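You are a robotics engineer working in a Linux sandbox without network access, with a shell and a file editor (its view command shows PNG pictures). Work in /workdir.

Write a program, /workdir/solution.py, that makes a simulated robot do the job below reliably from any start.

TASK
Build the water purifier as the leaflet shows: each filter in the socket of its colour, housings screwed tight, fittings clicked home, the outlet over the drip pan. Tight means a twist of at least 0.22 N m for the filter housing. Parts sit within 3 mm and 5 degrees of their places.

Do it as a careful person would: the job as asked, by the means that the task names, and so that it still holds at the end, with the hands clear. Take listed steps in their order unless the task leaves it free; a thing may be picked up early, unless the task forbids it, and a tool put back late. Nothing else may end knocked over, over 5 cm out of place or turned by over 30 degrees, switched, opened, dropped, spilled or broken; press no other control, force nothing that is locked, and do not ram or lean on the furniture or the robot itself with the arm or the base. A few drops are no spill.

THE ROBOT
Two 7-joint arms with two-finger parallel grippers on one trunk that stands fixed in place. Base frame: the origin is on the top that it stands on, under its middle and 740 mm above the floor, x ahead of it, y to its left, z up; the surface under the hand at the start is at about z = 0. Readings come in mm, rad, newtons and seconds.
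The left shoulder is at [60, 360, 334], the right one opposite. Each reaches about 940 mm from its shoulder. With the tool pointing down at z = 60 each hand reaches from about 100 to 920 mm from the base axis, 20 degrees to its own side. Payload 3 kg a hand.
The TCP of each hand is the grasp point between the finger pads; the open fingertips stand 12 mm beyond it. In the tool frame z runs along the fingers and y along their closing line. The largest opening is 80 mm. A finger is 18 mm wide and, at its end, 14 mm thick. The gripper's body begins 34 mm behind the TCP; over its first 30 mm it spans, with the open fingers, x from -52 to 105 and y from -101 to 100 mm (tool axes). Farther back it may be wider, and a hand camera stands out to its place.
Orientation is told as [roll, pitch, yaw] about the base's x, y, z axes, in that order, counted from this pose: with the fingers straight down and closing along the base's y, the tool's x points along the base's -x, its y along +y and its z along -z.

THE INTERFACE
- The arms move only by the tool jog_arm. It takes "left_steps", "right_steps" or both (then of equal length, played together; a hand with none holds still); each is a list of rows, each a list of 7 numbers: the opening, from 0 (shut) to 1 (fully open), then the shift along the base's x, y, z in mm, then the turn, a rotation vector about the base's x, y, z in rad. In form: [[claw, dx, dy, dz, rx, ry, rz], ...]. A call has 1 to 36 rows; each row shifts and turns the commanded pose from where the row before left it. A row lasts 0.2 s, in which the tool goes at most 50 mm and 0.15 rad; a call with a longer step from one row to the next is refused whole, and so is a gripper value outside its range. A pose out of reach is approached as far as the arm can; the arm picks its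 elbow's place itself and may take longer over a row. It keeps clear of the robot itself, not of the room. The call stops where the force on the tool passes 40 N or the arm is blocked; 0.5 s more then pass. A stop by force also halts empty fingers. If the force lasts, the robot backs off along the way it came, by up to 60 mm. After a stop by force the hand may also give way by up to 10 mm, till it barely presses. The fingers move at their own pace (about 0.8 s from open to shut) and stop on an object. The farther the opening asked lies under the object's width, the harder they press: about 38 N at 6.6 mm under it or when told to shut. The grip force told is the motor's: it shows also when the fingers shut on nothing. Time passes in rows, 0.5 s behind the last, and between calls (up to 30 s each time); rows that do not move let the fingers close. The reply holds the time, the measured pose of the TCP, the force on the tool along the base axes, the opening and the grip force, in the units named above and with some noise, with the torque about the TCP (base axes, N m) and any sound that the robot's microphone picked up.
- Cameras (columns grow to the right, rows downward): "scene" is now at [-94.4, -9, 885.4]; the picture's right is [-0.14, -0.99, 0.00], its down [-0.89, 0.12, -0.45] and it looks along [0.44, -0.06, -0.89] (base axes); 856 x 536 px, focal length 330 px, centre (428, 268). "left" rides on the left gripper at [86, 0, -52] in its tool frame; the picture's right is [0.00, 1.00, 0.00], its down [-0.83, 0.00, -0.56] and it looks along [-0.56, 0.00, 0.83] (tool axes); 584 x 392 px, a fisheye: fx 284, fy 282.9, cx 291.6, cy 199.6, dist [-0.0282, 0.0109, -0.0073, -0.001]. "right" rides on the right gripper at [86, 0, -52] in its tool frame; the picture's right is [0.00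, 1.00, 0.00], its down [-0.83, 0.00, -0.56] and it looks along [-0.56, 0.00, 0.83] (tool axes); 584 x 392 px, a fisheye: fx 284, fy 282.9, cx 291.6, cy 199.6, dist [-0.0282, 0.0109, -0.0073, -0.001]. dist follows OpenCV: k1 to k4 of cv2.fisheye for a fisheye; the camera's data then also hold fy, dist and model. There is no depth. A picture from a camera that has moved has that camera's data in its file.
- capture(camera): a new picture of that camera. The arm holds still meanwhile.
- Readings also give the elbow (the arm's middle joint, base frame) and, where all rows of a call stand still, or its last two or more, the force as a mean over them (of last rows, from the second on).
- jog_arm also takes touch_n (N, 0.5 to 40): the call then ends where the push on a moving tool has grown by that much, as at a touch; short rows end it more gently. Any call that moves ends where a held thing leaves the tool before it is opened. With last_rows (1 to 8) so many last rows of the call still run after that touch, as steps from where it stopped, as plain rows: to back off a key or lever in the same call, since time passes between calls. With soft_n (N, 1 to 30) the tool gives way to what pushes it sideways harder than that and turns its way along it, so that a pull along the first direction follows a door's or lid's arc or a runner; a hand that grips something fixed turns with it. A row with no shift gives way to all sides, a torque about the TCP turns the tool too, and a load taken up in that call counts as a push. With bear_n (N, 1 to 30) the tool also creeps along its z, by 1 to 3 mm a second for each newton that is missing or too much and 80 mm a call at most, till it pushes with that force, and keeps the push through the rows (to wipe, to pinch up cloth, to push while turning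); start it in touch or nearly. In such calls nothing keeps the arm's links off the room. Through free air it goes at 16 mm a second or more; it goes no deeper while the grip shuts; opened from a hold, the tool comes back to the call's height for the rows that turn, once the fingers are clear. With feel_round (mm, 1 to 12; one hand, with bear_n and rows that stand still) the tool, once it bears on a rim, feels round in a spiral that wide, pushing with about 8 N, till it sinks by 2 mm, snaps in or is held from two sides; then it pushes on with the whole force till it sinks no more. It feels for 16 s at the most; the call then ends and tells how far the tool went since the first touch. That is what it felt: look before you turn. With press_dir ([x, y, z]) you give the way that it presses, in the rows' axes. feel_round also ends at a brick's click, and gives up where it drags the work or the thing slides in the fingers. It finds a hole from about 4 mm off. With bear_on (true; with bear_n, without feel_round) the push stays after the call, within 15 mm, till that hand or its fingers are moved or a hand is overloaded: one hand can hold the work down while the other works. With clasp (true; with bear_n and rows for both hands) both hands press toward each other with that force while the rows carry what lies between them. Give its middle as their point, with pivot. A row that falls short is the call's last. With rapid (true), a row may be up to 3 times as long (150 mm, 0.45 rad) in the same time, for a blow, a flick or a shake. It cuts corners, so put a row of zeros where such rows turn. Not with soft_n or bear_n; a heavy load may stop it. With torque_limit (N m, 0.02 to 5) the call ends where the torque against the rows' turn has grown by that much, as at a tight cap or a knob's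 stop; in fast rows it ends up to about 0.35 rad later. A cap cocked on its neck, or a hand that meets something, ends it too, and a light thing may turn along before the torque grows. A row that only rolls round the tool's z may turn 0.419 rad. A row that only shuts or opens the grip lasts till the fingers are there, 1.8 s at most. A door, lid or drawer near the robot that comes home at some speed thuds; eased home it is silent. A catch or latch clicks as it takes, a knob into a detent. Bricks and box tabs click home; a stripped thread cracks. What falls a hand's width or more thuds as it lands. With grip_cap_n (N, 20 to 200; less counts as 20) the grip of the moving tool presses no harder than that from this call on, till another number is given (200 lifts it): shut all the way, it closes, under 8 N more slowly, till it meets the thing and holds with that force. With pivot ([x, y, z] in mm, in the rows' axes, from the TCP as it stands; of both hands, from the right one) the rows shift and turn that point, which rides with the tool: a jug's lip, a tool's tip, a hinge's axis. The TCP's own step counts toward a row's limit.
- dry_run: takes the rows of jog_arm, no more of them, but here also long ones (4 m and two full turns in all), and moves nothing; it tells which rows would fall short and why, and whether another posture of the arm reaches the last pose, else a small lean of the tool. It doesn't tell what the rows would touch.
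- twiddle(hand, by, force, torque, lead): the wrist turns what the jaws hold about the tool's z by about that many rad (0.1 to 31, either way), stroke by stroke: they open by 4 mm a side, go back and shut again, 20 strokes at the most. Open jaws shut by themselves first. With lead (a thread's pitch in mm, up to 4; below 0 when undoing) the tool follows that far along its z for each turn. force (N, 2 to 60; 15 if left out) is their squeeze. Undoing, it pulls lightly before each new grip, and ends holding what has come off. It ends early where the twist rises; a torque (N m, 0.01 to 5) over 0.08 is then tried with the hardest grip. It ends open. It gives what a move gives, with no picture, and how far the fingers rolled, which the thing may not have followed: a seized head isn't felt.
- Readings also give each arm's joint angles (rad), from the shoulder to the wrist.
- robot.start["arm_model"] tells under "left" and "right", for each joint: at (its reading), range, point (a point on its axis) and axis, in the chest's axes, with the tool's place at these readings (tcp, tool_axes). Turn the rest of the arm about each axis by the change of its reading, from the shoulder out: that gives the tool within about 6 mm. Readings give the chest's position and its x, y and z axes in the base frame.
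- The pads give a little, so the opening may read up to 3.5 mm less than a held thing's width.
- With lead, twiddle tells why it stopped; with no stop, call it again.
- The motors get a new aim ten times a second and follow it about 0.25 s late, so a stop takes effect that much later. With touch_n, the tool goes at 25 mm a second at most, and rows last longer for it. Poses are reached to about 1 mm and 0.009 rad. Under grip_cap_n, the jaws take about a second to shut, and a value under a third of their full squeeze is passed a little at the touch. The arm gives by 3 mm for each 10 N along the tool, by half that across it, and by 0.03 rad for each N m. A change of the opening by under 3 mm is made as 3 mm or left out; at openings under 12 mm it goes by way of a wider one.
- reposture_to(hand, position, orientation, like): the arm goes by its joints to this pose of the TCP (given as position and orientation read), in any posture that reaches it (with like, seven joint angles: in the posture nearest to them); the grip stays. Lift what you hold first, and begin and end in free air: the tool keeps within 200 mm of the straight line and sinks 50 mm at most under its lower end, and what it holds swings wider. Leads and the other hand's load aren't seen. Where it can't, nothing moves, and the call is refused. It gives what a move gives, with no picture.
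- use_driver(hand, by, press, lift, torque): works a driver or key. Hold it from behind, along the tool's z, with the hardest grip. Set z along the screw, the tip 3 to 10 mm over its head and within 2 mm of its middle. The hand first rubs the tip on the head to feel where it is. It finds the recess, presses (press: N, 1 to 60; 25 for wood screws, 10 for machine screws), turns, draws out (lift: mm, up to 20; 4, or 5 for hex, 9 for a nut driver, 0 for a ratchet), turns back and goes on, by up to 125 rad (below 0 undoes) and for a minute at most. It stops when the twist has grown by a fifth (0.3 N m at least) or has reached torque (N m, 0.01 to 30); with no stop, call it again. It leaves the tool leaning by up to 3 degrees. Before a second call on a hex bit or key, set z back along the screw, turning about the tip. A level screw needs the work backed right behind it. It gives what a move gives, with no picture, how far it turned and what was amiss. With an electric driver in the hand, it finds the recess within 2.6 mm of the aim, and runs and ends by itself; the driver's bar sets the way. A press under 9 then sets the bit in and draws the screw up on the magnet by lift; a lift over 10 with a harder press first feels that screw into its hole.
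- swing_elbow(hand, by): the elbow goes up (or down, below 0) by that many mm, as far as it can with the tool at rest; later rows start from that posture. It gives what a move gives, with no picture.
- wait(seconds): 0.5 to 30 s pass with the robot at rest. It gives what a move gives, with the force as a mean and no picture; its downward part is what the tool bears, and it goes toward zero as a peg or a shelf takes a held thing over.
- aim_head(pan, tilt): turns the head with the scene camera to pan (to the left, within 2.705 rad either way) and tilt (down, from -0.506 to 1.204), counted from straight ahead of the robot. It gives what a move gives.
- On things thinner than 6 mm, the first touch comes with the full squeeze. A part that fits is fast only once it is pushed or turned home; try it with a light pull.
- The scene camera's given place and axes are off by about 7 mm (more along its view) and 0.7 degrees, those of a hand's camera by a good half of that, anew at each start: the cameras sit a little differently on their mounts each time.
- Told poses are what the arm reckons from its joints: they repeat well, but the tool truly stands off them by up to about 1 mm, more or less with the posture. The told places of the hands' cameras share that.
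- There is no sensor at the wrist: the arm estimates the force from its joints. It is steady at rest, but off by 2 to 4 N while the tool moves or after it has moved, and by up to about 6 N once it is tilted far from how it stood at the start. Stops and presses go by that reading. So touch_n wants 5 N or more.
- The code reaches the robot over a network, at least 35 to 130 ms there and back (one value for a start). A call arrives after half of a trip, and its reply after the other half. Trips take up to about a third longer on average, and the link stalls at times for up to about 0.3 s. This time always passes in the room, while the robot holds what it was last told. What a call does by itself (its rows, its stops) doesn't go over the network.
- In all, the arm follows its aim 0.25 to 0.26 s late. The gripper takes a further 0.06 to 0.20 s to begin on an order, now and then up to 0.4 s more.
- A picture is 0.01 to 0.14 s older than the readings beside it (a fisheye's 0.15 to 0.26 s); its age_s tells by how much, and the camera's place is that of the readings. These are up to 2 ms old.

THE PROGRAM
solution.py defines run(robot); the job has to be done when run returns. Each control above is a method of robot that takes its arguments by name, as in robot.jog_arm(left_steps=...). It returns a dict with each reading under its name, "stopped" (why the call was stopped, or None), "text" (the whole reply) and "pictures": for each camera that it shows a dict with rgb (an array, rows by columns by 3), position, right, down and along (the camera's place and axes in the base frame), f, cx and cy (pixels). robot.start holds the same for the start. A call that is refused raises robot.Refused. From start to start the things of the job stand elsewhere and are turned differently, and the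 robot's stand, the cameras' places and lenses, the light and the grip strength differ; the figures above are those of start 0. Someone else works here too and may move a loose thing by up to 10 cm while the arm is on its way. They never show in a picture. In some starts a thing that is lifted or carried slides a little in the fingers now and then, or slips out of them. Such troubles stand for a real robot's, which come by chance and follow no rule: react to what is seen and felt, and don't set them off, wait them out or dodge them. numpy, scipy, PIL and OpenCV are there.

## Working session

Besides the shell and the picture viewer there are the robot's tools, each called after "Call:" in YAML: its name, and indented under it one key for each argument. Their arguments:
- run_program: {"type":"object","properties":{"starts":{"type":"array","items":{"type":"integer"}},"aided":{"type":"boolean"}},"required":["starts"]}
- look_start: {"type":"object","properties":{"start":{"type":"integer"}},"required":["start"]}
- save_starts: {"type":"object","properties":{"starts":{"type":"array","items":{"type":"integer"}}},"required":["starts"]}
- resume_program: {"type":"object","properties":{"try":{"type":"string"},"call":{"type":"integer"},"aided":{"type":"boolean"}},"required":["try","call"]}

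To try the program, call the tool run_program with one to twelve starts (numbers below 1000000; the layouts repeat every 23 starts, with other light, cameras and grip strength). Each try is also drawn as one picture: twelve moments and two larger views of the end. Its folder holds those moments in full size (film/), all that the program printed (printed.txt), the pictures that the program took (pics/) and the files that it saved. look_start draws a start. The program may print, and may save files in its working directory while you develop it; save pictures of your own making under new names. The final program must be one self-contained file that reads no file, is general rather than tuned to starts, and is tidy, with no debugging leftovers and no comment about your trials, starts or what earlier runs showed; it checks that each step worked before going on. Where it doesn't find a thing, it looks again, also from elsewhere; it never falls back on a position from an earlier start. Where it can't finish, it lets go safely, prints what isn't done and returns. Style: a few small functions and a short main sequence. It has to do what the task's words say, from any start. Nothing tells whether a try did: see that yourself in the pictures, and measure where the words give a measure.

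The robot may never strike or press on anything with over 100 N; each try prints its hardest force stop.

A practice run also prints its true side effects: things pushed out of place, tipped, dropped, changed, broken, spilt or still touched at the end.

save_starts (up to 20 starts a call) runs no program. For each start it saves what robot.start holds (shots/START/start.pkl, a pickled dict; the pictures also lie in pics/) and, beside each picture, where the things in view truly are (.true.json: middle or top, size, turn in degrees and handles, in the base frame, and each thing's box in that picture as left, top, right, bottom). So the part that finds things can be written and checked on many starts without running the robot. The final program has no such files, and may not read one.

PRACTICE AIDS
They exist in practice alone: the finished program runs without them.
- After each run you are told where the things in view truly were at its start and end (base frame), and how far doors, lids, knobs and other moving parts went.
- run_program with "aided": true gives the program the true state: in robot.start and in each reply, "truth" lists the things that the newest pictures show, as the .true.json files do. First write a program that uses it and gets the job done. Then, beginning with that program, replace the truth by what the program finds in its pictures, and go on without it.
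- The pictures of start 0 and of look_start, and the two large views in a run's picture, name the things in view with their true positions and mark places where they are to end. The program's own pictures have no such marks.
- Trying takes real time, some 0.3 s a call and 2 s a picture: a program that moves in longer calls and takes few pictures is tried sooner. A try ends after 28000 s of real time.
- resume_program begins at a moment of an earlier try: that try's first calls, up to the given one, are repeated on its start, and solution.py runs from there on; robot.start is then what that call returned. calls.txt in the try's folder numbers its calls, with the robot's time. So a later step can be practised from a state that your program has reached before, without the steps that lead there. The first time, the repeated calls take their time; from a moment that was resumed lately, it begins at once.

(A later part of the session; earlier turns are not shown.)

View /workdir/v/a.png

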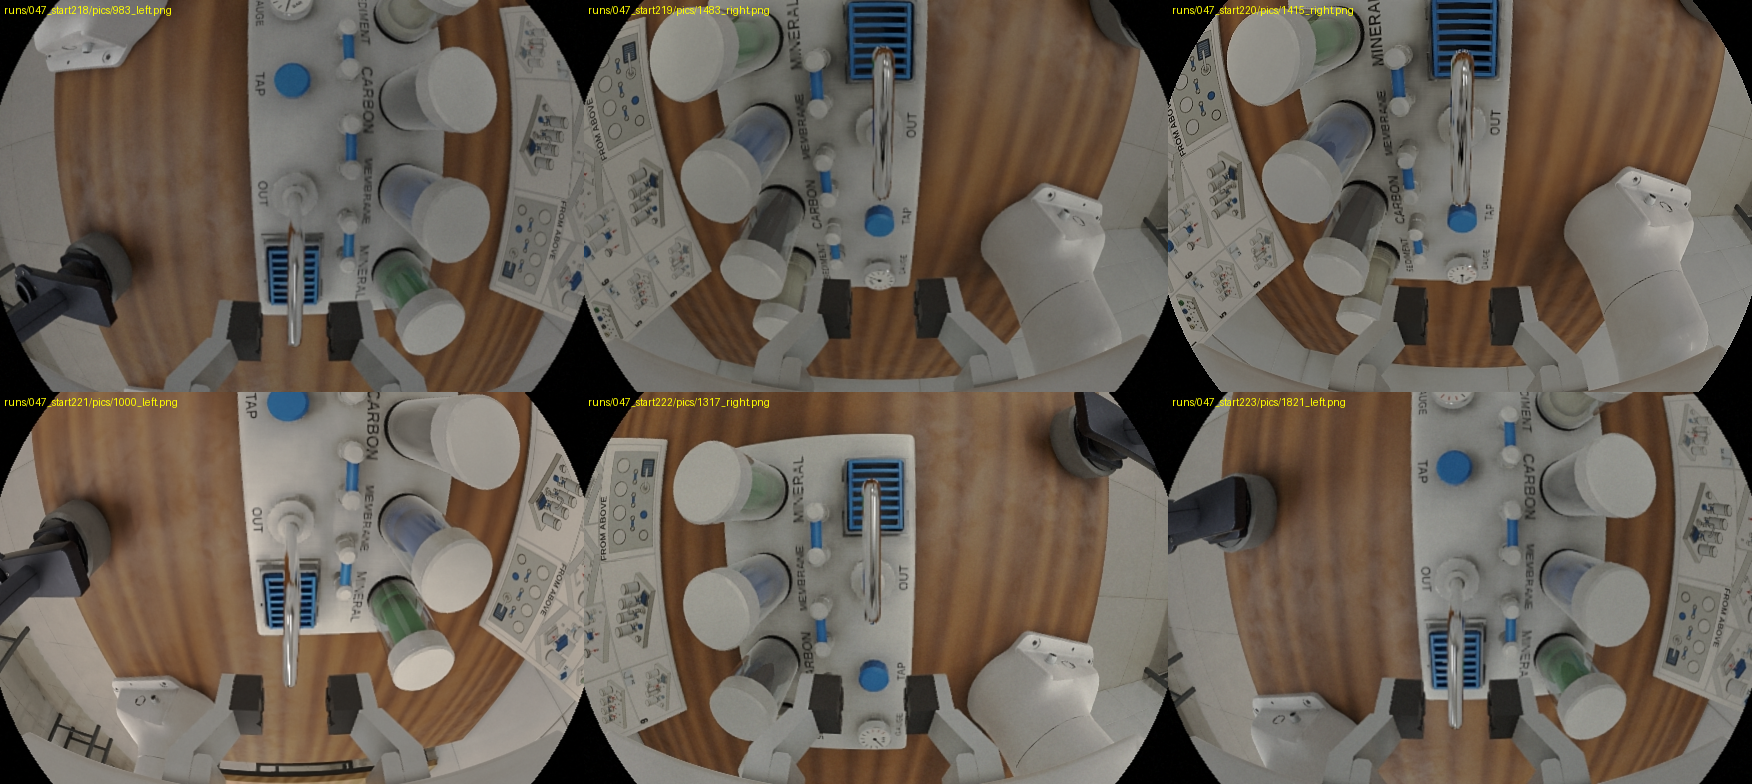

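View /workdir/runs/046_start216/film.png

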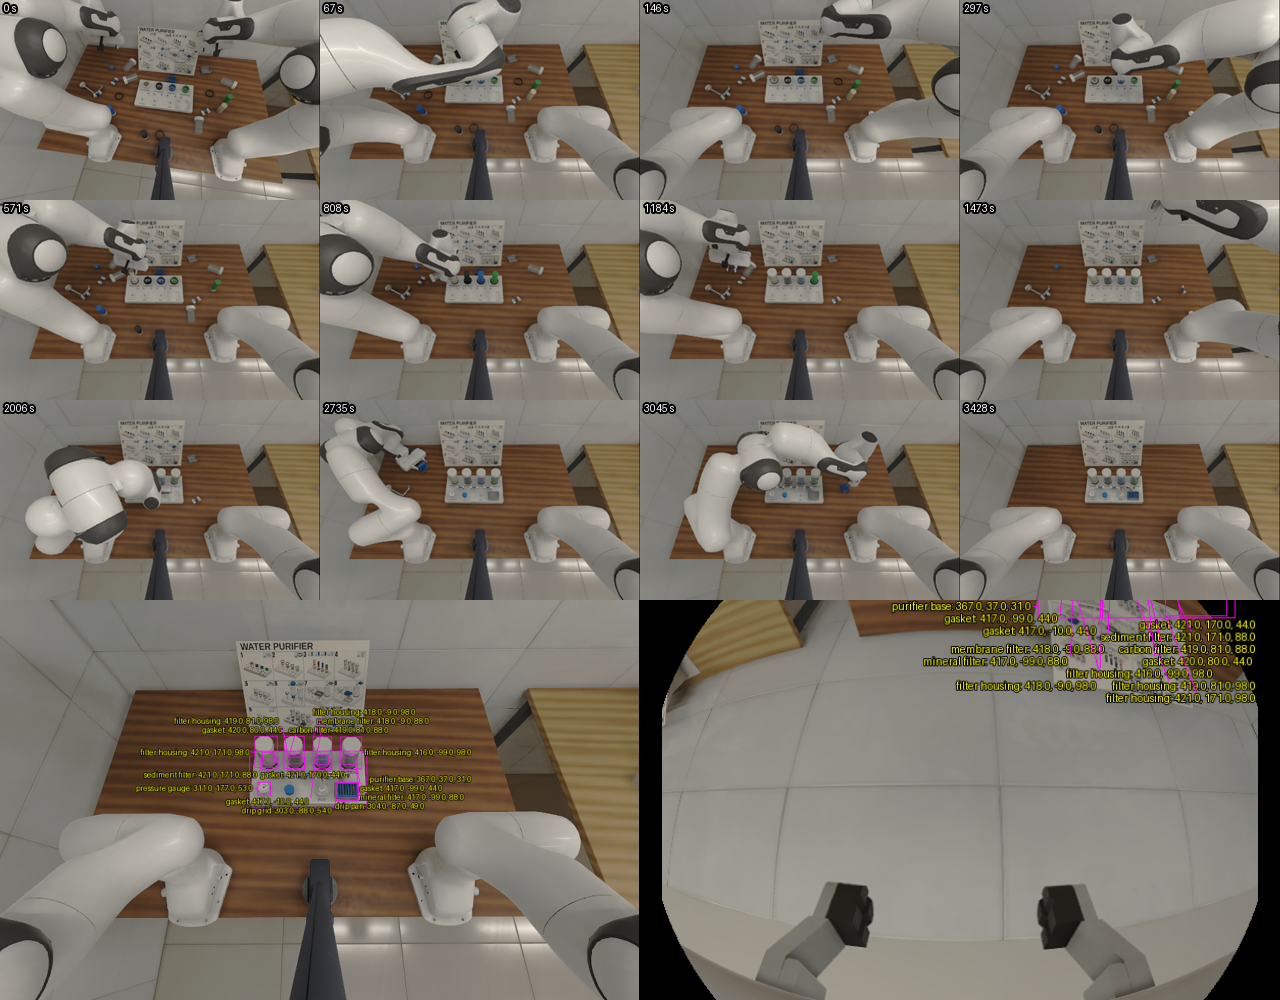

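```bash
cd /workdir; grep -nE "open\(|pickle|truth|log\(|TAG|\.info|print\(|^import|^from" solution.py; grep -n "#" solution.py | grep -v -- "# -----"; wc -l solution.py; md5sum solution.py
```

```text
6:import contextlib
7:import itertools
8:import re
10:import cv2
11:import numpy as np
12:from numpy.linalg import inv, norm
13:from scipy.spatial.distance import cdist
14:from scipy.spatial.transform import Rotation
437:    r, light, b = np.moveaxis(np.log(np.maximum(rgb, 0) + 6), -1, 0)
1076:    light = np.log(cv2.blur(cv2.morphologyEx(view.rgb[..., 1], cv2.MORPH_CLOSE, np.ones((3, 3))), (3, 3)) + 6)
2095:            print(f'Trouble with the step "{step.name}": {trouble}.')
2120:        print(f'Stopped because {trouble}. Not done: {", ".join(step.name for step in steps)}.')
2124 solution.py
e7e54ff85e05f2ede1cf4e544e05f66e  solution.py
```

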